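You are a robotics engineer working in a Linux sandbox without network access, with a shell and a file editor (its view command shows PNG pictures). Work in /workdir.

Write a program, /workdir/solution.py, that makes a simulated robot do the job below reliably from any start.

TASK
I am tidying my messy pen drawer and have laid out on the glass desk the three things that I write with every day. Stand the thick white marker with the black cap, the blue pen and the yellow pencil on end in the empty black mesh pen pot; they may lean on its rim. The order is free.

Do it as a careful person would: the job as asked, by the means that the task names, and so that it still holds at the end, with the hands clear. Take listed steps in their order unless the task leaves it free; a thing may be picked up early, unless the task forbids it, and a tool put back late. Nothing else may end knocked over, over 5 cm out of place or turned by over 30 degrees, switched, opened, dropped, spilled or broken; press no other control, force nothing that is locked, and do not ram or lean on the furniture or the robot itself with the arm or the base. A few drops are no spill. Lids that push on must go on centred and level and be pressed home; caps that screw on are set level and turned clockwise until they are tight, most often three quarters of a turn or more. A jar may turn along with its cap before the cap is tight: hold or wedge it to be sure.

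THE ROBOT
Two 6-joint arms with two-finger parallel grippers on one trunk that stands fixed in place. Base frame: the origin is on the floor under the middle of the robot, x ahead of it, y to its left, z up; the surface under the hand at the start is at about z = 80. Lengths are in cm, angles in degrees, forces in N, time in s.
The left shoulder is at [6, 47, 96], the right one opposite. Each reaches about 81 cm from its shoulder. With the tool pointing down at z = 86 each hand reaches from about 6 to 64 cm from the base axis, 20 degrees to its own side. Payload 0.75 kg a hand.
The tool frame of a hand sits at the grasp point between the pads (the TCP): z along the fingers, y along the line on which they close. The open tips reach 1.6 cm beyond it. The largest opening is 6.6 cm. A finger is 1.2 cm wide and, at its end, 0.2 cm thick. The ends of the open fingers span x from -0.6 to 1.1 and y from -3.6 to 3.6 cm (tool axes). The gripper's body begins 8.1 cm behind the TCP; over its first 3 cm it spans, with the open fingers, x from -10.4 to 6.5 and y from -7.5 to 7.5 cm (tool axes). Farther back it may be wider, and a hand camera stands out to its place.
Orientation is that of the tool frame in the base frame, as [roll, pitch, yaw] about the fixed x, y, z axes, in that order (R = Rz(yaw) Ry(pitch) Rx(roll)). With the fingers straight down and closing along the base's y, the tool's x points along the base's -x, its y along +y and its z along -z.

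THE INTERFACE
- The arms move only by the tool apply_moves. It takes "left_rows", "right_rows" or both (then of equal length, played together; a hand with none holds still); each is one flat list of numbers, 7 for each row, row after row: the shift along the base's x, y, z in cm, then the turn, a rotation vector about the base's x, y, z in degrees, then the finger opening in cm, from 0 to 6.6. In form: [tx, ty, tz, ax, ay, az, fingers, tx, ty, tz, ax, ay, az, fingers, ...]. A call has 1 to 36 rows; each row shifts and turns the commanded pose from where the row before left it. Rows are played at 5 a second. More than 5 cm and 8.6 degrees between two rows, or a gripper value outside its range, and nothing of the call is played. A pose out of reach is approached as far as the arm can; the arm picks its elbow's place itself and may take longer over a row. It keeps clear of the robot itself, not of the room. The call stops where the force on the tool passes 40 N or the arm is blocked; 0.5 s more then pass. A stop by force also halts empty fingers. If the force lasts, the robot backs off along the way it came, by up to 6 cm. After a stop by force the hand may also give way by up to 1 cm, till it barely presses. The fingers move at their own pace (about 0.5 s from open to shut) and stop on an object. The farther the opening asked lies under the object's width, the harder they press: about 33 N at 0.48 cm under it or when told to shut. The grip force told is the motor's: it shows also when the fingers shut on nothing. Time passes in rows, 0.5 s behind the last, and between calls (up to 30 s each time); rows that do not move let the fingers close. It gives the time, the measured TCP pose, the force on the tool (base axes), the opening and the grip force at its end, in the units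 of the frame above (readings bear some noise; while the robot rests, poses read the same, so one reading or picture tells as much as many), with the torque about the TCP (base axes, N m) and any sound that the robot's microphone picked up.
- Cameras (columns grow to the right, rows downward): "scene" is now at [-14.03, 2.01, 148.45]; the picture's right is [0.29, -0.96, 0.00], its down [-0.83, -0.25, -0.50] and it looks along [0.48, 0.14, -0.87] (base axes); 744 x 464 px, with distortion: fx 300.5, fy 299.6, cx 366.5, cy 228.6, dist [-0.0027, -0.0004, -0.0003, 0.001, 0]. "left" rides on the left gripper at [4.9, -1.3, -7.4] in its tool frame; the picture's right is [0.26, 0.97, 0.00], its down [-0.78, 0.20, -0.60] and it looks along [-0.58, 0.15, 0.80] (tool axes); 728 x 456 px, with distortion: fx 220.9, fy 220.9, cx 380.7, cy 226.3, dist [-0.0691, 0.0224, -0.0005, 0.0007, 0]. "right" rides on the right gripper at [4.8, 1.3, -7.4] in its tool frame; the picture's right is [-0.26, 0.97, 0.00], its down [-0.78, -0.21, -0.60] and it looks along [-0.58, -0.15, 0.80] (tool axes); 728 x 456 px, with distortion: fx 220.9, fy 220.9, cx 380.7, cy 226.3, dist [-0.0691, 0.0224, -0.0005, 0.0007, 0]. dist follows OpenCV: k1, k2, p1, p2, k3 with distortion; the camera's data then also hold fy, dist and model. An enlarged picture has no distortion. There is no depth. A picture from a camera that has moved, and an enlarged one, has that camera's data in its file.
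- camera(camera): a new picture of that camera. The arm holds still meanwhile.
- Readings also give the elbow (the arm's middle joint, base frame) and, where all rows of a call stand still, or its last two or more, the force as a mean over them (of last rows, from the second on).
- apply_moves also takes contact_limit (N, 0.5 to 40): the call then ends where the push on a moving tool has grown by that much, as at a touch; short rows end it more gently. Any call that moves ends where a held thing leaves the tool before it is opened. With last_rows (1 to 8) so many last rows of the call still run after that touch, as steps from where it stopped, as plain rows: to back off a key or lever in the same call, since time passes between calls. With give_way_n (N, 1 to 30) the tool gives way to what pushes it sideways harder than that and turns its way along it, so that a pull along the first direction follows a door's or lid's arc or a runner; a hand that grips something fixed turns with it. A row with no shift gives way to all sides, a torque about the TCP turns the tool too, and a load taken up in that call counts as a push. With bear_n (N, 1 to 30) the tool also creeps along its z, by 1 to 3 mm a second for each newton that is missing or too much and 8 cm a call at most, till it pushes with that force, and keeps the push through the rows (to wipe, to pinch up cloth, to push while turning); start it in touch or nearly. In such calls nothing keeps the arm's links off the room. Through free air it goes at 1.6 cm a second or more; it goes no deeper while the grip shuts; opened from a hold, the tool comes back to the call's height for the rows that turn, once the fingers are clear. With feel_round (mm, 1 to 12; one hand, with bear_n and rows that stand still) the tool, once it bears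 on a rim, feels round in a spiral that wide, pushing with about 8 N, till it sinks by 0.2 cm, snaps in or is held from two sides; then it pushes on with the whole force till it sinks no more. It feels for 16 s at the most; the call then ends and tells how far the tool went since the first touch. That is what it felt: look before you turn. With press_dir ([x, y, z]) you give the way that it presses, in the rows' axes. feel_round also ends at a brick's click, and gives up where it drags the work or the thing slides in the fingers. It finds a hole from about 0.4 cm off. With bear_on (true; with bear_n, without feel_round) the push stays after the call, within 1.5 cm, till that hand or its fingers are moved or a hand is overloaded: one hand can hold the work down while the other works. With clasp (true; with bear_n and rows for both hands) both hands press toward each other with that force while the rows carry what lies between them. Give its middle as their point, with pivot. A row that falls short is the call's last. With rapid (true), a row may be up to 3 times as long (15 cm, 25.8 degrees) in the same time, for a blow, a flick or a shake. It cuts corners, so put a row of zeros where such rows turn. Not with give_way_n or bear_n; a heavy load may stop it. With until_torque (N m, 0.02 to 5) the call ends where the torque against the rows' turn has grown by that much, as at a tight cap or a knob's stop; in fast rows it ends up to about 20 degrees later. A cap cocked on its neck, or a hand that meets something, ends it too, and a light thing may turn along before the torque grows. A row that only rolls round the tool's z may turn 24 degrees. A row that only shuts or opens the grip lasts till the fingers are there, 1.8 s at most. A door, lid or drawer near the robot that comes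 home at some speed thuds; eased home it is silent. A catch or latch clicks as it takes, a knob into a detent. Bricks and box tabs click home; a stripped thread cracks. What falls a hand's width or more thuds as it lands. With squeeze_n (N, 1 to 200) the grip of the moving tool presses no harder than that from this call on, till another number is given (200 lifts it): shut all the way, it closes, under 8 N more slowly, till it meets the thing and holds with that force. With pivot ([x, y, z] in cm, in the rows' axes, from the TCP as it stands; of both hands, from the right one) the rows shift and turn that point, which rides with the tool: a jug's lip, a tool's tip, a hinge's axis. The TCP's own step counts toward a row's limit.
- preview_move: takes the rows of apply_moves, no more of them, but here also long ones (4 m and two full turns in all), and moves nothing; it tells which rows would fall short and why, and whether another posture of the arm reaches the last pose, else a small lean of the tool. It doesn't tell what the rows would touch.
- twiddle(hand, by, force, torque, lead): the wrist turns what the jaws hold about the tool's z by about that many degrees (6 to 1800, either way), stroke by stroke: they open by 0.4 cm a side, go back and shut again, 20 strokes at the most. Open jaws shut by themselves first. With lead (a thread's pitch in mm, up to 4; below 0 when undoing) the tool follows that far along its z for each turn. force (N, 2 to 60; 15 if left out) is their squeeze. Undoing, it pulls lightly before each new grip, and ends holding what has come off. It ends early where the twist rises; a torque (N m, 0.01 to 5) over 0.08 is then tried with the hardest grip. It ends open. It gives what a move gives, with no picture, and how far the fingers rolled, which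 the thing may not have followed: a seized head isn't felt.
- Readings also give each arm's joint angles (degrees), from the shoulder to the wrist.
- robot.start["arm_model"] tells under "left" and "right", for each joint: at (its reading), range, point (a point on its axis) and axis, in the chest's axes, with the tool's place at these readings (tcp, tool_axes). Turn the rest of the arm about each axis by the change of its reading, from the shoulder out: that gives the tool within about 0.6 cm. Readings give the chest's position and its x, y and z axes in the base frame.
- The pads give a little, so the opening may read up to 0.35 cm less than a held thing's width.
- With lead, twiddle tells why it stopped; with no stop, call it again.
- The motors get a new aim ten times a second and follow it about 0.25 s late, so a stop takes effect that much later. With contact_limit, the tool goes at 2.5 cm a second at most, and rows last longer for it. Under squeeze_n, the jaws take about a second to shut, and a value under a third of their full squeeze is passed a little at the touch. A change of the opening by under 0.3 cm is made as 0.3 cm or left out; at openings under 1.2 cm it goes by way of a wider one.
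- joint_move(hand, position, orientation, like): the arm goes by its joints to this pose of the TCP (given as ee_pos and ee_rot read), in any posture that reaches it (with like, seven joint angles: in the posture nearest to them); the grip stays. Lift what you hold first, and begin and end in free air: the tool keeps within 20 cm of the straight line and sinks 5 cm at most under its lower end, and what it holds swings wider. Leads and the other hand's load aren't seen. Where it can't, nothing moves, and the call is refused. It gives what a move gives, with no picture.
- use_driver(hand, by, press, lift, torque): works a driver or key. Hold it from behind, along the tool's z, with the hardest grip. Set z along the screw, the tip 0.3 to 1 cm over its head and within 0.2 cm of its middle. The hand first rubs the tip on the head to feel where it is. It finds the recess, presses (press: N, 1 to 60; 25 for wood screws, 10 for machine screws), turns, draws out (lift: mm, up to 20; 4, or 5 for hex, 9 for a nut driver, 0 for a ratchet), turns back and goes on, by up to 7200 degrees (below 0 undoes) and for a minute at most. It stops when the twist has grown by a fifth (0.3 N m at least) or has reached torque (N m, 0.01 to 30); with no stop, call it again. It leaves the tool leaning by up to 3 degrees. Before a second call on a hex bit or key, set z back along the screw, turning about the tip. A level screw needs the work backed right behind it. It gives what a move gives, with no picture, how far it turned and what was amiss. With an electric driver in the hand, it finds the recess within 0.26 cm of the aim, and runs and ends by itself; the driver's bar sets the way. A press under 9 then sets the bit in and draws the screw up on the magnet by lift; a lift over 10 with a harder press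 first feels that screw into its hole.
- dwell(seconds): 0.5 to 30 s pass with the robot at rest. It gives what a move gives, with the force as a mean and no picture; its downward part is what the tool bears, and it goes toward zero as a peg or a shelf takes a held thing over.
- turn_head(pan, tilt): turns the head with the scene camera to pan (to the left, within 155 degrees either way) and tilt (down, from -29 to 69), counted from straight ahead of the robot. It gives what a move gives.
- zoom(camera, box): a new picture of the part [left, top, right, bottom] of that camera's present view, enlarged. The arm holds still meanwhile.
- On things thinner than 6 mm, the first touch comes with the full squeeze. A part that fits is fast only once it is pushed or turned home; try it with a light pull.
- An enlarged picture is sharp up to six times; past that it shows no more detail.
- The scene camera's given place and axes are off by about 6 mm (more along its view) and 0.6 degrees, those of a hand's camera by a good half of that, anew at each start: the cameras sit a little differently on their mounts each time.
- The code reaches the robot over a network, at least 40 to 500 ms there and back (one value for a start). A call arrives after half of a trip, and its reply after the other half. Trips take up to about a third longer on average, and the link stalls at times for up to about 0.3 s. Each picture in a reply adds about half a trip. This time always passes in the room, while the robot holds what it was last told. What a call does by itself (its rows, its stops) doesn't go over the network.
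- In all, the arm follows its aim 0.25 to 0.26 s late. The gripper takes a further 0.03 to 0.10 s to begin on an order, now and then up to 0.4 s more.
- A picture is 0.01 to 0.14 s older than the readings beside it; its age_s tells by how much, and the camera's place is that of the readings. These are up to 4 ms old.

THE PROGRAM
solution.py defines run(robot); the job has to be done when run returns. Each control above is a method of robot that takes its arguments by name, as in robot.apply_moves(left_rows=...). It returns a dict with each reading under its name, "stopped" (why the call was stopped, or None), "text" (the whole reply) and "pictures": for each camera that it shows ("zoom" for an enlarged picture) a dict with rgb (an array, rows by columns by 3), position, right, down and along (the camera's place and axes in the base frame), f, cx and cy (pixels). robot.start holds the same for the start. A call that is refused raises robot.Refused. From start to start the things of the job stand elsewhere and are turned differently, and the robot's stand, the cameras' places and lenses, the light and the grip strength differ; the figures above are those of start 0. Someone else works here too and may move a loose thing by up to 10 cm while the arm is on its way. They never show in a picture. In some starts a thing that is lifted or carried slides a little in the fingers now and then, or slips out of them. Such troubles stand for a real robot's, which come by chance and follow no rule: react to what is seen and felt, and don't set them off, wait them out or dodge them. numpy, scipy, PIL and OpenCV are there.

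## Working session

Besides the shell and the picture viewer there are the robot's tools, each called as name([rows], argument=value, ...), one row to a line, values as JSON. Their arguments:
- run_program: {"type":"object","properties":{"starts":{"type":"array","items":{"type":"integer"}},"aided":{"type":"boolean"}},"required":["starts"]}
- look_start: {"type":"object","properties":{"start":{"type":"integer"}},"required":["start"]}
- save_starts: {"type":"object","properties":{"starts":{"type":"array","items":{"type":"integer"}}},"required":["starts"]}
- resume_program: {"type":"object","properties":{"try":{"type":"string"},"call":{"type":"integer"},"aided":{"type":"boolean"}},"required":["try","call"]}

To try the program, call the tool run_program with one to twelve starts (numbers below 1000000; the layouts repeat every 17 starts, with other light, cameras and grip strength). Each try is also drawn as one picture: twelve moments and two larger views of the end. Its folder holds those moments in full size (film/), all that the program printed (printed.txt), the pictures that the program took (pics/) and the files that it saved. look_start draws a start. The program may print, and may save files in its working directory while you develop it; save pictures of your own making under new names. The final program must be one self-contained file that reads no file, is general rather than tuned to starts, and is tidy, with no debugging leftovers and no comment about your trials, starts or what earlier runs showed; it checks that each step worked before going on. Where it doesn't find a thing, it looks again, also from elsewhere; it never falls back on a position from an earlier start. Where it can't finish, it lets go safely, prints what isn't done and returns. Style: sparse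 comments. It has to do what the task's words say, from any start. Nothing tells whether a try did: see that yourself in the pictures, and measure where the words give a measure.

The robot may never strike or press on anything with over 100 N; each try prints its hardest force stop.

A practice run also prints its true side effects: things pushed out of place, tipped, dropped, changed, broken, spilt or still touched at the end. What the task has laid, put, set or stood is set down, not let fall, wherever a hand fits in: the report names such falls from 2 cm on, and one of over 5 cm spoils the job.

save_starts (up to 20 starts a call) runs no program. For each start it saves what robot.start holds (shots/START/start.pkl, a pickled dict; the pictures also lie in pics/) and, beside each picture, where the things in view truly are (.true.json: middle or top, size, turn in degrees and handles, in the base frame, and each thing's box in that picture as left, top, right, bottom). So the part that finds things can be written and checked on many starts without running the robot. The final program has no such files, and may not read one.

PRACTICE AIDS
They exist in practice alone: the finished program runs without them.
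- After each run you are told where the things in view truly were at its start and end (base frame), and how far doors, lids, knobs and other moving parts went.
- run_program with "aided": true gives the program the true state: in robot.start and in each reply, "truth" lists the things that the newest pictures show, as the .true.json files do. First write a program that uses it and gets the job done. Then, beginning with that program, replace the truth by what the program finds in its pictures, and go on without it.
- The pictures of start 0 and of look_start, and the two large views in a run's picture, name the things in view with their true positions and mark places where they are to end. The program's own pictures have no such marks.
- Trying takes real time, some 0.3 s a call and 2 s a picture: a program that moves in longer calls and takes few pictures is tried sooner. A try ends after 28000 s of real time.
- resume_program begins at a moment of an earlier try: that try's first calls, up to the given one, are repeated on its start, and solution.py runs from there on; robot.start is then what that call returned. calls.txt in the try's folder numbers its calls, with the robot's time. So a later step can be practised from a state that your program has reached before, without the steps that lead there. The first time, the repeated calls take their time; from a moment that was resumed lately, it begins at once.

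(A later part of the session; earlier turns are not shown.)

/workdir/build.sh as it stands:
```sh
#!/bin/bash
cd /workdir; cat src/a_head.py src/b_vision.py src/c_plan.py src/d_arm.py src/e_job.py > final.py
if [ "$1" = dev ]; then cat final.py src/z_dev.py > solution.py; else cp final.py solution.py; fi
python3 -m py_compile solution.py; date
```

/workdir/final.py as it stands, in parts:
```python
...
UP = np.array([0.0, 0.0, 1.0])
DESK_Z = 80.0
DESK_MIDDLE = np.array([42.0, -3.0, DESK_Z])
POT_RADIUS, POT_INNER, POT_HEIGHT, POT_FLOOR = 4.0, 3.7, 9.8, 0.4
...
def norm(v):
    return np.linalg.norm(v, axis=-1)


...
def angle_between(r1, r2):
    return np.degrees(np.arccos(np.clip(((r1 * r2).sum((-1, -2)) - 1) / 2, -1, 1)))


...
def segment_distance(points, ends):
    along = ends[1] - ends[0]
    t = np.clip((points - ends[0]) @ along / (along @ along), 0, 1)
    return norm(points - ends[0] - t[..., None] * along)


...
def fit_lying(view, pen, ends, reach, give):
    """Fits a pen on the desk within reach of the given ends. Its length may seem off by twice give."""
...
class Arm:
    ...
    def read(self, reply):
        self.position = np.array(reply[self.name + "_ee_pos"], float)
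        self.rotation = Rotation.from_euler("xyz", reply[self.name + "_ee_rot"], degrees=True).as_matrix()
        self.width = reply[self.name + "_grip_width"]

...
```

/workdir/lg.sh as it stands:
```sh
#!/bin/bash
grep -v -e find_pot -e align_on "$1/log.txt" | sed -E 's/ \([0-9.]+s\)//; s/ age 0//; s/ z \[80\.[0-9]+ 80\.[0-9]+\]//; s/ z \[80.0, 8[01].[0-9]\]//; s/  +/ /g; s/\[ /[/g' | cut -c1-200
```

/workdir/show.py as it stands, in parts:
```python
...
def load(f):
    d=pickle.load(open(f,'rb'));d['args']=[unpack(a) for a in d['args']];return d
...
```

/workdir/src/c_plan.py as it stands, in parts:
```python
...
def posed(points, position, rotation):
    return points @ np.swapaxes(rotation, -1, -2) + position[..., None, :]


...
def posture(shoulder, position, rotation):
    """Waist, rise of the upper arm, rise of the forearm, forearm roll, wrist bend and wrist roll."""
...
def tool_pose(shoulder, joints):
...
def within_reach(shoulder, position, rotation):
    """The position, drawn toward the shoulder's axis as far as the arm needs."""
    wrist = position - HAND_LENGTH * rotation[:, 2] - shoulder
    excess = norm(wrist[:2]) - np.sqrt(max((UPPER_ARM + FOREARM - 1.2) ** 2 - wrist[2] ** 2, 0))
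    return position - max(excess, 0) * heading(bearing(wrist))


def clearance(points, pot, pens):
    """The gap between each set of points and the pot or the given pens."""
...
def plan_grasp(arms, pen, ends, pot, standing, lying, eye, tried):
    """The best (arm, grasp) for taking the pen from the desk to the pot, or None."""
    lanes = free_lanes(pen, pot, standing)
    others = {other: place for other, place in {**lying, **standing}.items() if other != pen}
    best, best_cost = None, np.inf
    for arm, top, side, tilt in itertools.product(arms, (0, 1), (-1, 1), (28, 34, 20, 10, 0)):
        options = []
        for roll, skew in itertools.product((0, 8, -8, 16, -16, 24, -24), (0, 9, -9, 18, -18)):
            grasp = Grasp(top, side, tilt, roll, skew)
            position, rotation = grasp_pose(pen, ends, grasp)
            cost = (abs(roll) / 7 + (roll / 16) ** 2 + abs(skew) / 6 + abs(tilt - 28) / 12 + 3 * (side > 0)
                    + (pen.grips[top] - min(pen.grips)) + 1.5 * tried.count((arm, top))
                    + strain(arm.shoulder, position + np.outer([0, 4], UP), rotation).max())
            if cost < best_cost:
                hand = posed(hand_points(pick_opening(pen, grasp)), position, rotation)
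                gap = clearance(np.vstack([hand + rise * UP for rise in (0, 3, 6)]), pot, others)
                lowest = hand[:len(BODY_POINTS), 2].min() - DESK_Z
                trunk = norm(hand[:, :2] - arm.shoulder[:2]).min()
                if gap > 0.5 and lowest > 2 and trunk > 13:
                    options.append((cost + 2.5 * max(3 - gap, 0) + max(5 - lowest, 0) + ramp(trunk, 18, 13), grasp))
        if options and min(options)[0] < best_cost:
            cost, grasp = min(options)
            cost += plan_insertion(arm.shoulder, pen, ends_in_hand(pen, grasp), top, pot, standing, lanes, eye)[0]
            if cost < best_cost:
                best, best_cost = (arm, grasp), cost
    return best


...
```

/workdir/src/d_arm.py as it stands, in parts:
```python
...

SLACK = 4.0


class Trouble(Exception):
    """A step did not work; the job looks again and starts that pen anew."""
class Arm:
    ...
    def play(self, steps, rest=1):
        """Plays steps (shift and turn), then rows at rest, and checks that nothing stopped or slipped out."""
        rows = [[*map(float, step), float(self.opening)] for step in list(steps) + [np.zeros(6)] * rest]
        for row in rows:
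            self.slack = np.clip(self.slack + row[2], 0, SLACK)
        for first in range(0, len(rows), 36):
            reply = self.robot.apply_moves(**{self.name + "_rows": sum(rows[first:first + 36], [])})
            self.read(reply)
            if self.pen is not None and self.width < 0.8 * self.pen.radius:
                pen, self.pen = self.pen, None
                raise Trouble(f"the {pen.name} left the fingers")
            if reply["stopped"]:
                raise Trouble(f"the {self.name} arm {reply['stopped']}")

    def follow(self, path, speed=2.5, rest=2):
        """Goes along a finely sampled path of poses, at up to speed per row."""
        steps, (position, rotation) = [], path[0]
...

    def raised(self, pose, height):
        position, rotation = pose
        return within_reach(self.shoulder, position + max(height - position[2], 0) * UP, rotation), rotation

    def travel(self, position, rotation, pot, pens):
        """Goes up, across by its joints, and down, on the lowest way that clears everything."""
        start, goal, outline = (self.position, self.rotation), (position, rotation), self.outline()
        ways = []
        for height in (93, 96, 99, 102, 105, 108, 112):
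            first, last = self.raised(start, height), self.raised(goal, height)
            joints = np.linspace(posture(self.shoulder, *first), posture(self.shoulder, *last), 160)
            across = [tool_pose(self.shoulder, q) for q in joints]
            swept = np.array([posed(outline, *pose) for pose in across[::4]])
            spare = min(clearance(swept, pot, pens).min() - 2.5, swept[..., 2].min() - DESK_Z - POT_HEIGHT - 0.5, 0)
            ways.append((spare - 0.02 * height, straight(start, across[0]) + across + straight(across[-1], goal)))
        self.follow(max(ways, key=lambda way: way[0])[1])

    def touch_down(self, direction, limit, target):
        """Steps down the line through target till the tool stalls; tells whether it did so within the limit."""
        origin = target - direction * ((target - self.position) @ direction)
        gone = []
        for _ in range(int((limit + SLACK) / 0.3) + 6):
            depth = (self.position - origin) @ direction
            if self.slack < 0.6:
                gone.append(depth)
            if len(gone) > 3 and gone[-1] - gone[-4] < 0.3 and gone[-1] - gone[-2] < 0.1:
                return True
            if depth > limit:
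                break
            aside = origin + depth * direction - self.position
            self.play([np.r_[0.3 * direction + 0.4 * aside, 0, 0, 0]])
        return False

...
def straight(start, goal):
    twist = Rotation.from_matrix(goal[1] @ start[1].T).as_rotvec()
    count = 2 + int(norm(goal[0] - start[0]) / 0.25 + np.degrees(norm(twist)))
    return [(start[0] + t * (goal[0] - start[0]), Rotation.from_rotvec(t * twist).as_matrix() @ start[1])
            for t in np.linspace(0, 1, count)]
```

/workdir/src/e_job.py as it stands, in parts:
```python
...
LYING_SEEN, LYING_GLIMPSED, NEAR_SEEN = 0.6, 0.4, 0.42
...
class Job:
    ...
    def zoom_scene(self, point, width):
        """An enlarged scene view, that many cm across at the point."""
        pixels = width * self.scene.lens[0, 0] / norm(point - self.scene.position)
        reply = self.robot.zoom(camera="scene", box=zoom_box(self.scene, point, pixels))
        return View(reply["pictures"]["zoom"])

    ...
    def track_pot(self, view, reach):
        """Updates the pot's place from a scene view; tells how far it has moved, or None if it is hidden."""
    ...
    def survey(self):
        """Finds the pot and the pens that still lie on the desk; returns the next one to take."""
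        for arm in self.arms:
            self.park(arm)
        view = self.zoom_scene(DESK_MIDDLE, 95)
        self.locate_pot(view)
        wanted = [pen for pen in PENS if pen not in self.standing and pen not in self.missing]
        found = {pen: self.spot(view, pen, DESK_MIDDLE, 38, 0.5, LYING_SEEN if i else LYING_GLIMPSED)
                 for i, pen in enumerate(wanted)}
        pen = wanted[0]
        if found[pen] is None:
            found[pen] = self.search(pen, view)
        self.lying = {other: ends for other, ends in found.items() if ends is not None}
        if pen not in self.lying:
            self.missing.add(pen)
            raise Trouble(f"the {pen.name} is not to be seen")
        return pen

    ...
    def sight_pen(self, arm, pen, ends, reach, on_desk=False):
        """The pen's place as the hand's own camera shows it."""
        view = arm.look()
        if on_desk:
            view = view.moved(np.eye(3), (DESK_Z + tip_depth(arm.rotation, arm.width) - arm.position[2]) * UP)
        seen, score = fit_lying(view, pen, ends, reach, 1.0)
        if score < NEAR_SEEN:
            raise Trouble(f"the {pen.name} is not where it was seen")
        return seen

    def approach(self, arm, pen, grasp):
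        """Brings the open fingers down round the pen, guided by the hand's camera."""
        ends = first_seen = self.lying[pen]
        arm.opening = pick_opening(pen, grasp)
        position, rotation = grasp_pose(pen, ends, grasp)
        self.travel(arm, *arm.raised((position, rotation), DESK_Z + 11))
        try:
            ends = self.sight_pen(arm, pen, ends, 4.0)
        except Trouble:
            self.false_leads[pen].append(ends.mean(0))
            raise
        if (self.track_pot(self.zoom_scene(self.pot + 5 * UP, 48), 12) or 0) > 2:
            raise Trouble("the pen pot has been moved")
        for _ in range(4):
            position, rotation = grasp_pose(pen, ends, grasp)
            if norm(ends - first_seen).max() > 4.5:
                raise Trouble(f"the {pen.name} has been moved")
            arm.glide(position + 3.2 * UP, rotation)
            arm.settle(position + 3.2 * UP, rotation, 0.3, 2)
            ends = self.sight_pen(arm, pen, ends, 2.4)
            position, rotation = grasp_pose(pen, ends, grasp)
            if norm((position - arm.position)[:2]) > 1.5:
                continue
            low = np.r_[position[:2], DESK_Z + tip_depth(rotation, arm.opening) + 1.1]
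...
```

View /tmp/m.png

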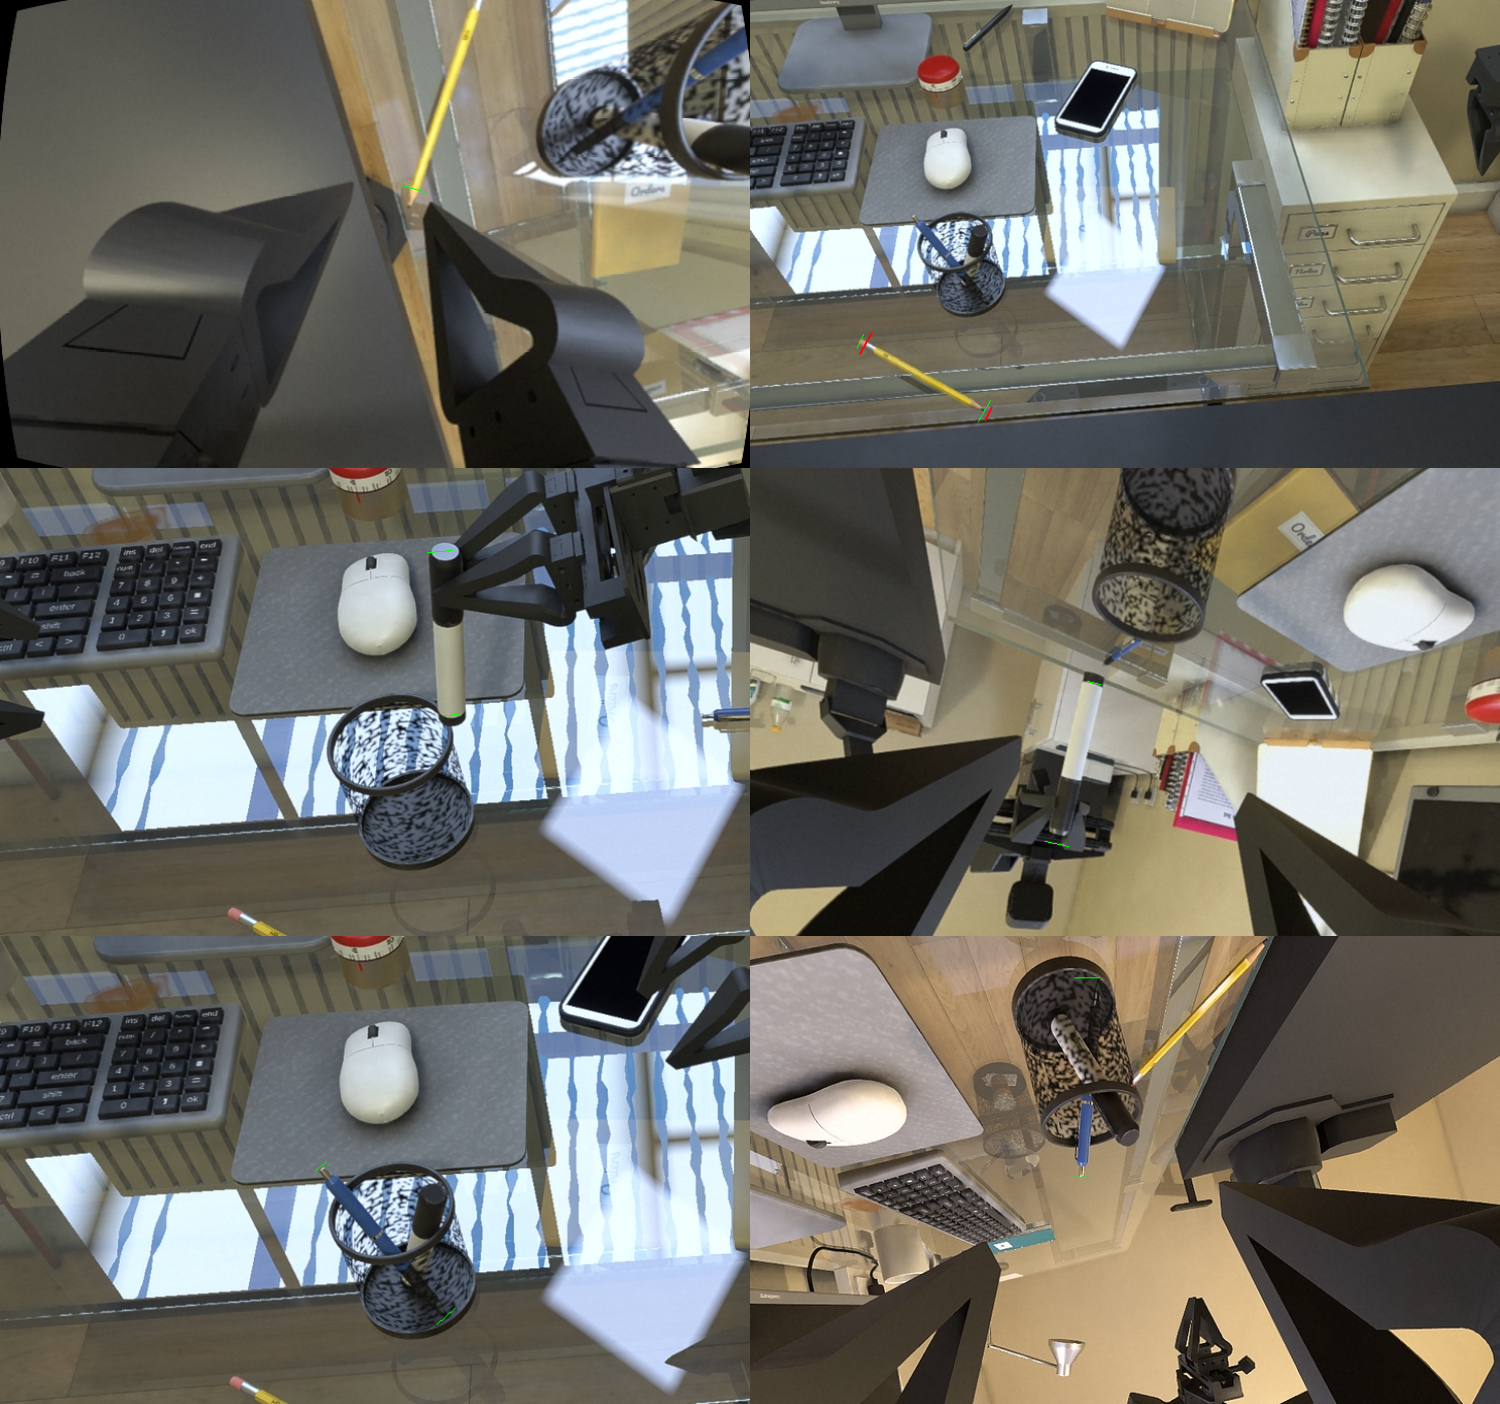

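```bash
cd /workdir && sed -n 20,34p runs/009_start0/calls.txt | cut -c1-200; cp solution.py /tmp/sol_dev.py; cat > solution.py <<'E'
import numpy as np
exec(open('/workdir/final.py').read()) if False else None
E
python3 - <<'E'
s=open('/workdir/final.py').read()
s+='''

def run(robot):
    arm=Arm.__new__(Arm); arm.robot=robot; arm.name='right'; arm.shoulder=np.array([6.2,-47,96.]); arm.opening=0.0; arm.pen=None; arm.slack=4
    arm.read(robot.start)
    for z in range(3):
        r=robot.apply_moves(right_rows=[0,0,2.5,0,0,0,0]*4+[0,0,0,0,0,0,0]*4)
        print(r['stopped'], r['right_ee_pos'], r['right_joint angles'], r['time_s'], '|', r['text'][:200], '|', r['text'][-300:])
    print(list(r))
'''
open('/workdir/solution.py','w').write(s)
E
```

```text
20 37.0 s camera
21 38.9 s apply_moves
22 41.0 s apply_moves
23 41.2 s zoom
24 44.0 s apply_moves
25 48.0 s apply_moves
26 48.2 s camera
27 48.6 s zoom
28 49.0 s zoom
29 50.1 s zoom
30 54.5 s apply_moves
31 55.4 s apply_moves
32 59.5 s apply_moves
33 59.7 s camera
34 60.1 s zoom
```

resume_program(try="009_start0", call=22)

```text
start 0: the program ran to its end; ended at 46 s after 3 calls; force stops 0; side effects: marker is still touched; picture: runs/010_start0/film.png
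truly, at the start (base frame, cm): marker pen middle [27.4, -13.9, 80.9], turned 96.0 degrees; pen pot top [36.8, 17.4, 80.4], turned -86.0 degrees; pencil middle [25.7, 22.4, 80.4], turned -123.0 degrees; rubber-grip pen middle [44.0, -10.9, 80.5], turned -92.0 degrees; pen pot middle [36.8, 17.4, 84.9], turned -86.0 degrees; computer mouse middle [58.0, 22.0, 82.2], turned -82.0 degrees; mouse mat middle [57.5, 21.5, 80.2], turned -90.0 degrees; dial middle [73.0, 24.0, 84.8], turned to 0.0 degrees (shut 0.0, open 355.0); timer middle [73.0, 24.0, 81.7], turned -100.0 degrees; mobile phone middle [70.0, 0.7, 80.5], turned -115.0 degrees
truly, at the end (base frame, cm): marker pen middle [28.2, -13.9, 104.8], turned 97.0 degrees; pen pot top [36.8, 17.4, 80.4], turned -86.0 degrees; pencil middle [25.7, 22.4, 80.4], turned -123.0 degrees; rubber-grip pen middle [44.0, -10.9, 80.5], turned -92.0 degrees; pen pot middle [36.8, 17.4, 84.9], turned -86.0 degrees; computer mouse middle [58.0, 22.0, 82.2], turned -82.0 degrees; mouse mat middle [57.5, 21.5, 80.2], turned -90.0 degrees
truly, parts that move: dial turns from 0 (shut) to 355 (open) degrees: 0 at the start, 0 to 0 on the way, 0 at the end; yellow order book cover turns from 0 (shut) to 185 (open) degrees: -0 at the start, -0 to -0 on the way, -0 at the end
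None [27.64, -9.16, 94.97] [66.6, 35.7, 0.0, 63.1, -14.6, 107.3, -32.6] 43.3 | time_s: 43.3
left_ee_pos: [28.08, 37.49, 106.36]
left_ee_rot: [-179.7, -0.1, -179.9]
left_force: [2.9, -1.1, -0.1]
left_mean force: [3.15, -1.72, -0.15]
left_wrist_torque: [-0.02, -0.06, 0.02]
left_gr | e: 32.9
right_joint angles: [66.6, 35.7, 0.0, 63.1, -14.6, 107.3, -32.6]
right_elbow: [14.91, -26.48, 116.9]
right joints allow a turn about the tool's z of: [200.0, -140.0]
chest position: [0.0, 0.0, 95.99]
chest axes: [[1.0, 0.0, 0.0], [0.0, 1.0, 0.0], [0.0, 0.0, 1.0]]
head pan, tilt: [-5.2, 50.5]
None [27.84, -8.88, 105.57] [66.5, 36.0, 0.0, 41.7, -17.4, 125.7, -38.8] 44.8 | time_s: 44.8
left_ee_pos: [28.08, 37.49, 106.36]
left_ee_rot: [-179.7, -0.1, -179.9]
left_force: [2.6, -2.0, 0.3]
left_wrist_torque: [0.01, -0.02, 0.03]
left_grip_width: 6.6
left_grasp_force: 0.1
left | ar as the arm can: row 4 (row 4: joint 5 at its end (1 is at the shoulder); short by 0.7 cm and 0.0 degrees)
right joints allow a turn about the tool's z of: [210.0, -130.0]
chest position: [0.0, 0.0, 95.99]
chest axes: [[1.0, 0.0, 0.0], [0.0, 1.0, 0.0], [0.0, 0.0, 1.0]]
head pan, tilt: [-5.2, 50.5]
None [27.84, -8.9, 105.68] [66.5, 35.9, 0.0, 41.6, -17.5, 125.8, -39.2] 45.7 | time_s: 45.7
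left_ee_pos: [28.08, 37.49, 106.37]
left_ee_rot: [-179.7, -0.1, -179.9]
left_force: [2.1, -0.4, -0.4]
left_wrist_torque: [0.01, -0.02, 0.05]
left_grip_width: 6.6
left_grasp_force: 0.1
lef | ar as the arm can: row 1 (row 1: joint 5 at its end (1 is at the shoulder); short by 2.3 cm and 0.0 degrees)
right joints allow a turn about the tool's z of: [210.0, -130.0]
chest position: [0.0, 0.0, 95.99]
chest axes: [[1.0, 0.0, 0.0], [0.0, 1.0, 0.0], [0.0, 0.0, 1.0]]
head pan, tilt: [-5.2, 50.5]
['stopped', 'text', 'time_s', 'left_ee_pos', 'left_ee_rot', 'left_force', 'left_wrist_torque', 'left_grip_width', 'left_grasp_force', 'left_joint angles', 'left_elbow', 'right_ee_pos', 'right_ee_rot', 'right_force', 'right_wrist_torque', 'right_grip_width', 'right_grasp_force', 'right_joint angles', 'right_elbow', 'right hand out of reach, approached as far as the arm can', "right joints allow a turn about the tool's z of", 'chest position', 'chest axes', 'head pan, tilt', 'pictures']
```

```bash
cd /workdir && python3 - <<'E'
s=open('src/d_arm.py').read()
s=s.replace("""                raise Trouble(f"the {self.name} arm {reply['stopped']}")
""","""                raise Trouble(f"the {self.name} arm {reply['stopped']}")
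            if "out of reach" in reply["text"]:
                break
""")
a=s.index("    def raised(self"); b=s.index("    def touch_down")
s=s[:a]+'''    def raised(self, pose, height):
        """The joint angles nearest to the pose lifted to that height."""
        position, rotation = pose
        position = within_reach(self.shoulder, position + max(height - position[2], 0) * UP, rotation)
        return np.clip(posture(self.shoulder, position, rotation), *JOINT_RANGE)

    def way(self, goal, pot, pens):
        """A path up, across by the joints, and down: the lowest one that clears everything."""
        start, outline = (self.position, self.rotation), self.outline()
        ways = []
        for height in (93, 96, 99, 102, 105, 108, 112):
            joints = np.linspace(self.raised(start, height), self.raised(goal, height), 160)
            across = [tool_pose(self.shoulder, q) for q in joints]
            swept = np.array([posed(outline, *pose) for pose in across[::4]])
            spare = min(clearance(swept, pot, pens).min() - 2.5, swept[..., 2].min() - DESK_Z - POT_HEIGHT - 0.5, 0)
            ways.append((spare - 0.02 * height, straight(start, across[0]) + across + straight(across[-1], goal)))
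        return max(ways, key=lambda way: way[0])[1]

    def travel(self, position, rotation, pot, pens):
        for _ in range(3):
            self.follow(self.way((position, rotation), pot, pens))
            if norm(position - self.position) < 6 and angle_between(rotation, self.rotation) < 15:
                return
        raise Trouble(f"the {self.name} arm does not get there")

'''+s[b:]
s=s.replace("SLACK = 4.0\n","SLACK = 4.0\nJOINT_RANGE = ([-180, -90, -90, -140, 10, -172], [180, 138, 90, 140, 119, 172])\n")
open('src/d_arm.py','w').write(s)

s=open('src/c_plan.py').read()
s=s.replace("for rise in (0, 3, 6)]","for rise in (0, 3, 6, 9)]")
open('src/c_plan.py','w').write(s)

s=open('src/e_job.py').read()
s=s.replace("self.travel(arm, *arm.raised((position, rotation), DESK_Z + 11))","self.travel(arm, *tool_pose(arm.shoulder, arm.raised((position, rotation), DESK_Z + 11)))")
s=s.replace("seen, score = fit_lying(view, pen, ends, reach, 1.0)","seen, score = fit_lying(view, pen, ends, reach, 2.0)")
s=s.replace("""        ends = first_seen = self.lying[pen]
""","""        ends = self.lying[pen]
""")
s=s.replace("""        if (self.track_pot(self.zoom_scene(self.pot + 5 * UP, 48), 12) or 0) > 2:
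            raise Trouble("the pen pot has been moved")
""","""        view = self.zoom_scene(DESK_MIDDLE, 95)
        if (self.track_pot(view, 12) or 0) > 2:
            raise Trouble("the pen pot has been moved")
        again, score = fit_lying(view, pen, self.lying[pen], 4.0, 0.5)
        if score > LYING_SEEN and segment_distance(again, self.lying[pen]).max() > 2:
            raise Trouble(f"the {pen.name} has been moved")
        first_seen = ends
""")
s=s.replace("if norm(ends - first_seen).max() > 4.5:","if norm(ends - first_seen)[grasp.top] > 4:")
open('src/e_job.py','w').write(s)
E
./build.sh dev; python3 - <<'E'
import pickle
d=pickle.load(open('/workdir/shots/0/start.pkl','rb'))
print(d['arm_model']['left']['range'], d['arm_model']['left']['at'])
E
```

```text
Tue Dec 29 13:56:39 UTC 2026
[[-175.0, 175.0], [-104.0, 70.0], [0.0, 0.0], [2.0, 178.0], [-175.0, 175.0], [-105.0, 126.0], [-175.0, 175.0]] [41.56, 11.43, 0.0, 84.42, 0.08, 84.9, 41.48]
```

run_program(starts=[0,1,2,4,5,6], aided=true)

```text
start 0: the program ran to its end; ended at 262 s after 144 calls; force stops 0; side effects: none; picture: runs/011_start0/film.png
truly, at the start (base frame, cm): marker pen middle [27.4, -13.9, 80.9], turned 96.0 degrees; pen pot top [36.8, 17.4, 80.4], turned -86.0 degrees; pencil middle [25.7, 22.4, 80.4], turned -123.0 degrees; rubber-grip pen middle [44.0, -10.9, 80.5], turned -92.0 degrees; pen pot middle [36.8, 17.4, 84.9], turned -86.0 degrees; computer mouse middle [58.0, 22.0, 82.2], turned -82.0 degrees; mouse mat middle [57.5, 21.5, 80.2], turned -90.0 degrees; dial middle [73.0, 24.0, 84.8], turned to 0.0 degrees (shut 0.0, open 355.0); timer middle [73.0, 24.0, 81.7], turned -100.0 degrees; mobile phone middle [70.0, 0.7, 80.5], turned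 -115.0 degrees
truly, at the end (base frame, cm): marker pen middle [36.3, 15.9, 86.9], turned -123.0 degrees; pen pot top [36.7, 17.4, 80.4], turned -86.0 degrees; pencil middle [25.7, 22.4, 80.4], turned -123.0 degrees; rubber-grip pen middle [37.3, 17.9, 86.3], turned 170.0 degrees; pen pot middle [36.7, 17.4, 84.9], turned -86.0 degrees; computer mouse middle [58.0, 22.0, 82.2], turned -82.0 degrees; mouse mat middle [57.5, 21.5, 80.2], turned -90.0 degrees
truly, parts that move: dial turns from 0 (shut) to 355 (open) degrees: 0 at the start, 0 to 0 on the way, 0 at the end; yellow order book cover turns from 0 (shut) to 185 (open) degrees: -0 at the start, -0 to -0 on the way, -0 at the end; phone side button slides from 0 (shut) to 1 (open) mm: -0 at the start, -0 to -0 on the way, -0 at the end; computer power button slides from 0 (shut) to 2 (open) mm: -0 at the start, -0 to -0 on the way, -0 at the end
Trying again: the pencil is not where it was seen.
Trying again: the pencil is not to be seen.
Not done: not in the pot: pencil.

start 1: the program ran to its end; ended at 264 s after 134 calls; force stops 0; side effects: none; picture: runs/011_start1/film.png
truly, at the start (base frame, cm): marker pen middle [32.0, -6.0, 80.9], turned 2.0 degrees; pen pot top [50.8, -0.1, 80.4], turned -96.0 degrees; pencil middle [27.1, 9.8, 80.4], turned 48.0 degrees; rubber-grip pen middle [47.0, -21.9, 80.5], turned 4.0 degrees; pen pot middle [50.8, -0.1, 84.9], turned -96.0 degrees; computer mouse middle [58.0, 17.0, 82.2], turned -82.0 degrees; mouse mat middle [57.5, 16.5, 80.2], turned -90.0 degrees
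truly, at the end (base frame, cm): marker pen middle [37.4, 0.1, 81.0], turned 5.0 degrees; pen pot top [50.8, -0.1, 80.4], turned -96.0 degrees; pencil middle [52.3, -0.8, 87.5], turned 136.0 degrees; rubber-grip pen middle [50.1, 0.1, 86.2], turned -51.0 degrees; keyboard middle [60.0, 51.5, 81.3], turned -88.0 degrees; computer mouse middle [58.0, 17.0, 82.2], turned -82.0 degrees; mouse mat middle [57.5, 16.5, 80.2], turned -90.0 degrees
truly, parts that move: yellow order book cover turns from 0 (shut) to 185 (open) degrees: -0 at the start, -0 to -0 on the way, -0 at the end; dial turns from 0 (shut) to 355 (open) degrees: 0 at the start, 0 to 0 on the way, 0 at the end; computer power button slides from 0 (shut) to 2 (open) mm: -0 at the start, -0 to -0 on the way, -0 at the end; red hardback notebook cover turns from 0 (shut) to 185 (open) degrees: -0 at the start, -0 to -0 on the way, -0 at the end; maroon notebook cover turns from 0 (shut) to 180 (open) degrees: 0 at the start, 0 to 0 on the way, 0 at the end; top drawer slides from 0 (shut) to 300 (open) mm: 0 at the start, 0 to 0 on the way, 0 at the end; phone side button slides from 0 (shut) to 1 (open) mm: -0 at the start, -0 to -0 on the way, -0 at the end; tablet cover turns from 0 (shut) to 180 (open) degrees: -0 at the start, -0 to -0 on the way, -0 at the end
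Trying again: the marker is not where it was seen.
Trying again: the marker is not where it was seen.
Trying again: the marker is not where it was seen.
Trying again: no hand can take the marker where it lies.
Not done: not in the pot: marker.

start 2: the program crashed; ended at 141 s after 41 calls; force stops 1, the hardest at 59 N; side effects: marker on the floor; marker was dropped, not set down; picture: runs/011_start2/film.png
truly, at the start (base frame, cm): marker pen middle [36.7, -17.0, 80.9], turned 159.0 degrees; pen pot top [41.1, 9.3, 80.4], turned 127.0 degrees; pencil middle [27.2, 23.8, 80.4], turned 113.0 degrees; rubber-grip pen middle [47.1, -12.7, 80.5], turned 75.0 degrees; pen pot middle [41.1, 9.3, 84.9], turned 127.0 degrees; computer mouse middle [58.0, 12.0, 82.2], turned -82.0 degrees; mouse mat middle [57.5, 11.5, 80.2], turned -90.0 degrees; mobile phone middle [70.0, -9.3, 80.5], turned -115.0 degrees; yellow order book cover middle [60.1, -9.9, 63.0], turned to -0.0 degrees (shut 0.0, open 185.0)
truly, at the end (base frame, cm): marker pen middle [27.2, -53.9, 0.8], turned 172.0 degrees; pen pot top [41.1, 9.3, 80.4], turned 127.0 degrees; pencil middle [27.2, 23.8, 80.4], turned 113.0 degrees; rubber-grip pen middle [47.1, -12.7, 80.5], turned 75.0 degrees; mobile phone middle [70.0, -9.3, 80.5], turned -115.0 degrees; phone side button middle [72.2, -14.8, 80.5], slid to -0.0 (shut 0.0, open 0.1); pen pot middle [41.1, 9.3, 84.9], turned 127.0 degrees; yellow order book cover middle [60.1, -9.9, 63.0], turned to -0.0 degrees (shut 0.0, open 185.0); yellow order book middle [59.7, -10.0, 62.5], turned -6.0 degrees; computer mouse middle [58.0, 12.0, 82.2], turned -82.0 degrees; mouse mat middle [57.5, 11.5, 80.2], turned -90.0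 degrees; dial middle [73.0, 14.0, 84.8], turned to 0.0 degrees (shut 0.0, open 355.0); timer middle [73.0, 14.0, 81.7], turned -100.0 degrees; keyboard middle [60.0, 46.5, 81.3], turned -88.0 degrees; plastic folder middle [84.2, -40.3, 85.1], turned 0.0 degrees; maroon notebook middle [84.4, -41.1, 84.9], turned 0.0 degrees
truly, parts that move: yellow order book cover turns from 0 (shut) to 185 (open) degrees: -0 at the start, -0 to -0 on the way, -0 at the end; dial turns from 0 (shut) to 355 (open) degrees: 0 at the start, 0 to 0 on the way, 0 at the end; computer power button slides from 0 (shut) to 2 (open) mm: -0 at the start, -0 to -0 on the way, -0 at the end; phone side button slides from 0 (shut) to 1 (open) mm: -0 at the start, -0 to -0 on the way, -0 at the end
Trying again: the right arm stopped in row 1 (right hand): the force on the tool passed its limit at 59 N (the readings are from after the stop); the commanded pose is now the measured one.
Trying again: the marker is not where it was seen.
Trying again: the marker is not where it was seen.
Trying again: the marker is not where it was seen.
Trying again: no hand can take the marker where it lies.
too many troubles

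start 4: the program ran to its end; ended at 295 s after 196 calls; force stops 0; side effects: none; picture: runs/011_start4/film.png
truly, at the start (base frame, cm): marker pen middle [40.4, -28.3, 80.9], turned 17.0 degrees; pen pot top [37.5, -6.0, 80.4], turned -78.0 degrees; pencil middle [38.9, 21.0, 80.4], turned 151.0 degrees; rubber-grip pen middle [60.2, -16.6, 80.5], turned 119.0 degrees; pen pot middle [37.5, -6.0, 84.9], turned -78.0 degrees; computer mouse middle [63.0, 12.0, 82.2], turned -82.0 degrees; mouse mat middle [62.5, 11.5, 80.2], turned -90.0 degrees
truly, at the end (base frame, cm): marker pen middle [37.7, -4.3, 86.5], turned -142.0 degrees; pen pot top [37.9, -3.5, 80.4], turned -77.0 degrees; pencil middle [37.4, -1.8, 87.6], turned -104.0 degrees; rubber-grip pen middle [38.6, -2.5, 86.4], turned 171.0 degrees; pen pot middle [37.9, -3.5, 84.9], turned -77.0 degrees
truly, parts that move: yellow order book cover turns from 0 (shut) to 185 (open) degrees: -0 at the start, -0 to -0 on the way, -0 at the end; top drawer slides from 0 (shut) to 300 (open) mm: 0 at the start, 0 to 0 on the way, 0 at the end; dial turns from 0 (shut) to 355 (open) degrees: 0 at the start, 0 to 0 on the way, 0 at the end; maroon notebook cover turns from 0 (shut) to 180 (open) degrees: 0 at the start, 0 to 0 on the way, 0 at the end; red hardback notebook cover turns from 0 (shut) to 185 (open) degrees: -0 at the start, -0 to -0 on the way, -0 at the end; phone side button slides from 0 (shut) to 1 (open) mm: -0 at the start, -0 to -0 on the way, -0 at the end; computer power button slides from 0 (shut) to 2 (open) mm: -0 at the start, -0 to -0 on the way, -0 at the end
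Trying again: the pencil left the fingers.
All three stand in the pot.

start 5: the program ran to its end; ended at 269 s after 156 calls; force stops 0; side effects: none; picture: runs/011_start5/film.png
truly, at the start (base frame, cm): marker pen middle [46.2, -26.3, 80.9], turned 92.0 degrees; pen pot top [43.6, -10.7, 80.4], turned 96.0 degrees; pencil middle [42.3, 12.7, 80.4], turned -131.0 degrees; rubber-grip pen middle [57.2, -23.9, 80.5], turned -170.0 degrees; pen pot middle [43.6, -10.7, 84.9], turned 96.0 degrees; computer mouse middle [63.0, 7.0, 82.2], turned -82.0 degrees; mouse mat middle [62.5, 6.5, 80.2], turned -90.0 degrees
truly, at the end (base frame, cm): marker pen middle [41.3, -5.4, 87.1], turned -21.0 degrees; pen pot top [43.0, -6.8, 80.4], turned 78.0 degrees; pencil middle [42.3, 12.7, 80.4], turned -131.0 degrees; rubber-grip pen middle [43.4, -5.9, 86.3], turned 124.0 degrees; pen pot middle [43.0, -6.8, 84.9], turned 78.0 degrees
truly, parts that move: yellow order book cover turns from 0 (shut) to 185 (open) degrees: -0 at the start, -0 to -0 on the way, -0 at the end; red hardback notebook cover turns from 0 (shut) to 185 (open) degrees: -0 at the start, -0 to -0 on the way, -0 at the end; maroon notebook cover turns from 0 (shut) to 180 (open) degrees: 0 at the start, 0 to 0 on the way, 0 at the end; top drawer slides from 0 (shut) to 300 (open) mm: 0 at the start, 0 to 0 on the way, 0 at the end; dial turns from 0 (shut) to 355 (open) degrees: 0 at the start, 0 to 0 on the way, 0 at the end; computer power button slides from 0 (shut) to 2 (open) mm: -0 at the start, -0 to -0 on the way, -0 at the end; phone side button slides from 0 (shut) to 1 (open) mm: -0 at the start, -0 to -0 on the way, -0 at the end
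Trying again: the blue pen is not where it was seen.
Trying again: the pencil is not where it was seen.
Trying again: the pencil is not to be seen.
Not done: not in the pot: pencil.

start 6: the program ran to its end; ended at 272 s after 185 calls; force stops 0; side effects: none; picture: runs/011_start6/film.png
truly, at the start (base frame, cm): marker pen middle [22.6, -10.2, 80.9], turned 89.0 degrees; pen pot top [38.4, -6.7, 80.4], turned 62.0 degrees; pencil middle [29.6, 3.2, 80.4], turned 18.0 degrees; rubber-grip pen middle [52.2, -9.9, 80.5], turned 137.0 degrees; pen pot middle [38.4, -6.7, 84.9], turned 62.0 degrees; computer mouse middle [58.0, 12.0, 82.2], turned -82.0 degrees; mouse mat middle [57.5, 11.5, 80.2], turned -90.0 degrees; dial middle [73.0, 14.0, 84.8], turned to 0.0 degrees (shut 0.0, open 355.0)
truly, at the end (base frame, cm): marker pen middle [36.4, -3.0, 87.1], turned -165.0 degrees; pen pot top [37.9, -2.9, 80.4], turned 55.0 degrees; pencil middle [39.2, -1.9, 87.5], turned -126.0 degrees; rubber-grip pen middle [37.6, -1.8, 86.3], turned -17.0 degrees; keyboard middle [60.0, 46.5, 81.3], turned -88.0 degrees; pen pot middle [37.9, -2.9, 84.9], turned 55.0 degrees
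truly, parts that move: dial turns from 0 (shut) to 355 (open) degrees: 0 at the start, 0 to 0 on the way, 0 at the end; yellow order book cover turns from 0 (shut) to 185 (open) degrees: -0 at the start, -0 to -0 on the way, -0 at the end; computer power button slides from 0 (shut) to 2 (open) mm: -0 at the start, -0 to -0 on the way, -0 at the end; phone side button slides from 0 (shut) to 1 (open) mm: -0 at the start, -0 to -0 on the way, -0 at the end; tablet cover turns from 0 (shut) to 180 (open) degrees: -0 at the start, -0 to -0 on the way, -0 at the end
All three stand in the pot.
```

```bash
cd /workdir; ./lg.sh runs/011_start2 | head -12; cat runs/011_start2/moves.txt | head -14 | awk '{$1=$1};1' | cut -c1-250; echo; grep -v align_on runs/011_start1/log.txt | sed -E 's/  +/ /g' | head -24 | cut -c1-170
```

```text
 8.8 #2 find_lying marker [37.87 -16.14 80.87] yaw 158 [0.79 0.67 0.62 0.61] true [36.7, -17.0, 80.9] yaw 159.0
 8.8 #3 find_lying blue pen [48.38 -11.95 80.48] yaw 76 [0.65 0.62 0.55 0.49] true [47.1, -12.7, 80.5] yaw 75.0
 8.8 #4 find_lying pencil [28.25 24.94 80.38] yaw 114 [0.66 0.66 0.56 0.55] true [27.2, 23.8, 80.4] yaw 113.0
 8.8 #5 plan_grasp right Grasp(top=1, side=-1, tilt=28, roll=0, skew=0)
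 25.2 #6 fit_lying marker [35.75 -16.61 80.87] yaw 161 0.56 true [36.7, -17.0, 80.9] yaw 159.0
 25.2 #8 fit_lying marker [37.83 -16.23 80.87] yaw 162 0.47 true [36.7, -17.0, 80.9] yaw 159.0
 28.7 #9 fit_lying marker [35.7 -16.46 80.87] yaw 163 0.50 true [36.7, -17.0, 80.9] yaw 159.0
 39.6 touch right True from 82.76 to [31.02 -15.1 81.42] limit 3.3 target [31.02 -15.07 81.67]
 39.6 #10 fit_lying marker [35.43 -16.49 80.87] yaw 163 0.45 true [36.7, -17.0, 80.9] yaw 159.0
 41.3 TROUBLE the right arm stopped in row 1 (right hand): the force on the tool passed its limit at 59 N (the readings are from after the stop); the commanded pose is now the measured one
 50.4 #12 find_lying marker [39.31 21.49 80.87] yaw -180 [0.61 0.61 0.6 0.59] true [23.5, -36.9, 103.9] yaw -4.0 z [100.0, 107.8]
 50.4 #13 find_lying blue pen [48.38 -11.95 80.48] yaw 76 [0.64 0.61 0.53 0.47] true [47.1, -12.7, 80.5] yaw 75.0
3 5.1 left 12 [-3.35 21.06 -0.52] [28.19, 37.56, 106.24] [12.0, -6.8, 8.5] 6.6 [22.8, -21.9, 0.0, 111.6, 0.3, 90.9, 22.6]
4 8.8 right 14 [ -5.58 -26.37 7.03] [28.15, -37.33, 106.39] [7.2, 6.5, 3.5] 6.6 [23.0, -22.3, 0.0, 111.6, 0.7, 90.6, 23.0]
6 25.2 right 26 [ 4.68 23.2 -15.39] [32.68, -14.45, 91.43] [0.3, -1.6, 4.9] 4.5 [63.0, 16.1, 0.0, 101.5, -30.1, 64.1, -81.4]
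9 28.7 right 5 [-1.79 -0.51 -6.56] [30.91, -14.9, 84.94] [0.4, 2.2, 5.7] 4.5 [65.5, 20.0, 0.0, 110.8, -36.4, 52.2, -72.1]
11 31.1 right 5 [ 0.11 -0.17 -2.17] [30.96, -15.03, 82.76] [-0.1, 1.7, 6.4] 4.5 [65.4, 22.3, 0.0, 112.5, -39.0, 48.2, -70.9]
12 32.3 right 2 [ 0.03 -0.02 -0.3 ] [30.95, -15.0, 82.5] [-1.3, 0.3, 5.7] 4.5 [65.4, 22.6, 0.0, 112.6, -39.2, 47.9, -70.7]
13 33.5 right 2 [ 0.03 -0.03 -0.3 ] [30.96, -15.0, 82.14] [-0.1, 3.4, 5.9] 4.5 [65.3, 23.0, 0.0, 112.9, -39.6, 47.0, -70.2]
14 34.8 right 2 [ 0.03 -0.03 -0.3 ] [30.92, -15.13, 81.84] [-0.7, 2.2, 5.6] 4.5 [65.3, 23.3, 0.0, 113.2, -39.9, 46.6, -69.7]
15 36.0 right 2 [ 0.04 0.02 -0.3 ] [30.97, -15.16, 81.44] [-2.0, -0.2, 6.8] 4.5 [65.2, 23.8, 0.0, 113.2, -40.2, 46.2, -69.4]
16 37.2 right 2 [ 0.02 0.03 -0.3 ] [30.99, -15.14, 81.43] [-3.1, 0.2, 11.9] 4.55 [65.2, 23.8, 0.0, 113.2, -40.3, 46.1, -69.1]
17 38.4 right 2 [ 0.01 0.03 -0.3 ] [31.0, -15.12, 81.43] [-6.0, -2.6, 18.1] 4.6 [65.2, 23.9, 0.0, 113.3, -40.5, 46.0, -68.8]
18 39.6 right 2 [ 0.01 0.02 -0.3 ] [31.02, -15.1, 81.42] [-9.2, -6.1, 23.1] 4.65 [65.3, 23.9, 0.0, 113.3, -40.8, 46.0, -68.6]
20 41.3 right 4 [0. 0. 0.] [30.94, -15.32, 81.42] [1.8, 1.8, -0.9] 4.24 [65.4, 23.9, 0.0, 113.3, -40.8, 46.7, -68.3] stops so far: 1, the hardest at 59 N
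stopped in row 1 (right hand): the force on the tool passed its limit at 59 N (the readings are from after the stop); the commanded pose is now the measured one

 7.4 #1 find_pot [52.24 -0.07] 0.52 true [50.8, -0.1, 84.9] (1.1s)
 7.4 #2 find_lying marker [29.14 -6.3 80.87] yaw 180 z [80.87 80.87] [0.74 0.74 0.59 0.59] true [32.0, -6.0, 80.9] yaw 2.0 z [80.0, 81.8] age 0 (2.7s)
 7.4 #3 find_lying blue pen [ 48.4 -22.32 80.48] yaw 3 z [80.48 80.48] [0.86 0.79 0.74 0.65] true [47.0, -21.9, 80.5] yaw 4.0 z [80.0, 81.0] age 0 (2.6s)
 7.4 #4 find_lying pencil [28.24 10.04 80.38] yaw 48 z [80.38 80.38] [0.51 0.42 0.3 0.3 ] true [27.1, 9.8, 80.4] yaw 48.0 z [80.0, 80.8] age 0 (2.7s)
 7.4 #5 plan_grasp right Grasp(top=1, side=-1, tilt=28, roll=0, skew=0) (1.0s)
 24.3 #6 fit_lying marker [27.6 -6.11 80.87] yaw -177 z [80.87 80.87] 0.69 true [32.0, -6.0, 80.9] yaw 2.0 z [80.0, 81.8] age 0 (0.3s)
 24.3 #7 find_pot [52.24 -0.13] 0.52 true [50.8, -0.1, 84.9] (0.1s)
 24.3 #8 fit_lying marker [33.71 -5.13 80.87] yaw -169 z [80.87 80.87] 0.28 true [32.0, -6.0, 80.9] yaw 2.0 z [80.0, 81.8] age 0 (0.3s)
 28.2 #9 fit_lying marker [25.69 -7.95 80.87] yaw -172 z [80.87 80.87] 0.36 true [37.4, 0.1, 81.0] yaw 5.0 z [79.7, 82.3] age 0 (0.1s)
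 28.2 TROUBLE the marker is not where it was seen
 37.3 #10 find_pot [52.24 -0.07] 0.52 true [50.8, -0.1, 84.9] (0.8s)
 37.3 #11 find_lying marker [43.66 12.93 80.87] yaw -0 z [80.87 80.87] [0.6 0.6 0.59 0.59] true [37.4, 0.1, 81.0] yaw 5.0 z [79.7, 82.3] age 0 (2.9s)
 37.3 #12 find_lying blue pen [ 48.4 -22.32 80.48] yaw 3 z [80.48 80.48] [0.86 0.79 0.73 0.65] true [47.0, -21.9, 80.5] yaw 4.0 z [80.0, 81.0] age 0 (2.7s)
 37.3 #13 find_lying pencil [28.22 10.01 80.38] yaw 48 z [80.38 80.38] [0.51 0.42 0.3 0.3 ] true [27.1, 9.8, 80.4] yaw 48.0 z [80.0, 80.8] age 0 (2.9s)
 37.3 #14 plan_grasp left Grasp(top=0, side=-1, tilt=28, roll=0, skew=0) (0.7s)
 54.1 #15 fit_lying marker [37.34 15.03 80.87] yaw -5 z [80.87 80.87] 0.38 true [37.4, 0.1, 81.0] yaw 5.0 z [79.7, 82.3] age 0 (0.3s)
 54.1 TROUBLE the marker is not where it was seen
 62.6 #16 find_pot [52.24 -0.13] 0.52 true [50.8, -0.1, 84.9] (0.8s)
 62.6 #17 find_lying marker [43.66 12.93 80.87] yaw -0 z [80.87 80.87] [0.6 0.6 0.59 0.59] true [37.4, 0.1, 81.0] yaw 5.0 z [79.7, 82.3] age 0 (2.8s)
 62.6 #18 find_lying blue pen [ 48.4 -22.32 80.48] yaw 3 z [80.48 80.48] [0.86 0.79 0.73 0.65] true [47.0, -21.9, 80.5] yaw 4.0 z [80.0, 81.0] age 0 (2.7s)
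 62.6 #19 find_lying pencil [28.24 10.04 80.38] yaw 48 z [80.38 80.38] [0.51 0.41 0.3 0.3 ] true [27.1, 9.8, 80.4] yaw 48.0 z [80.0, 80.8] age 0 (2.8s)
 62.6 #20 plan_grasp left Grasp(top=1, side=-1, tilt=28, roll=0, skew=0) (0.8s)
 79.3 #21 fit_lying marker [44.31 11.32 80.87] yaw 170 z [80.87 80.87] 0.32 true [37.4, 0.1, 81.0] yaw 5.0 z [79.7, 82.3] age 0 (0.3s)
 79.3 TROUBLE the marker is not where it was seen
```

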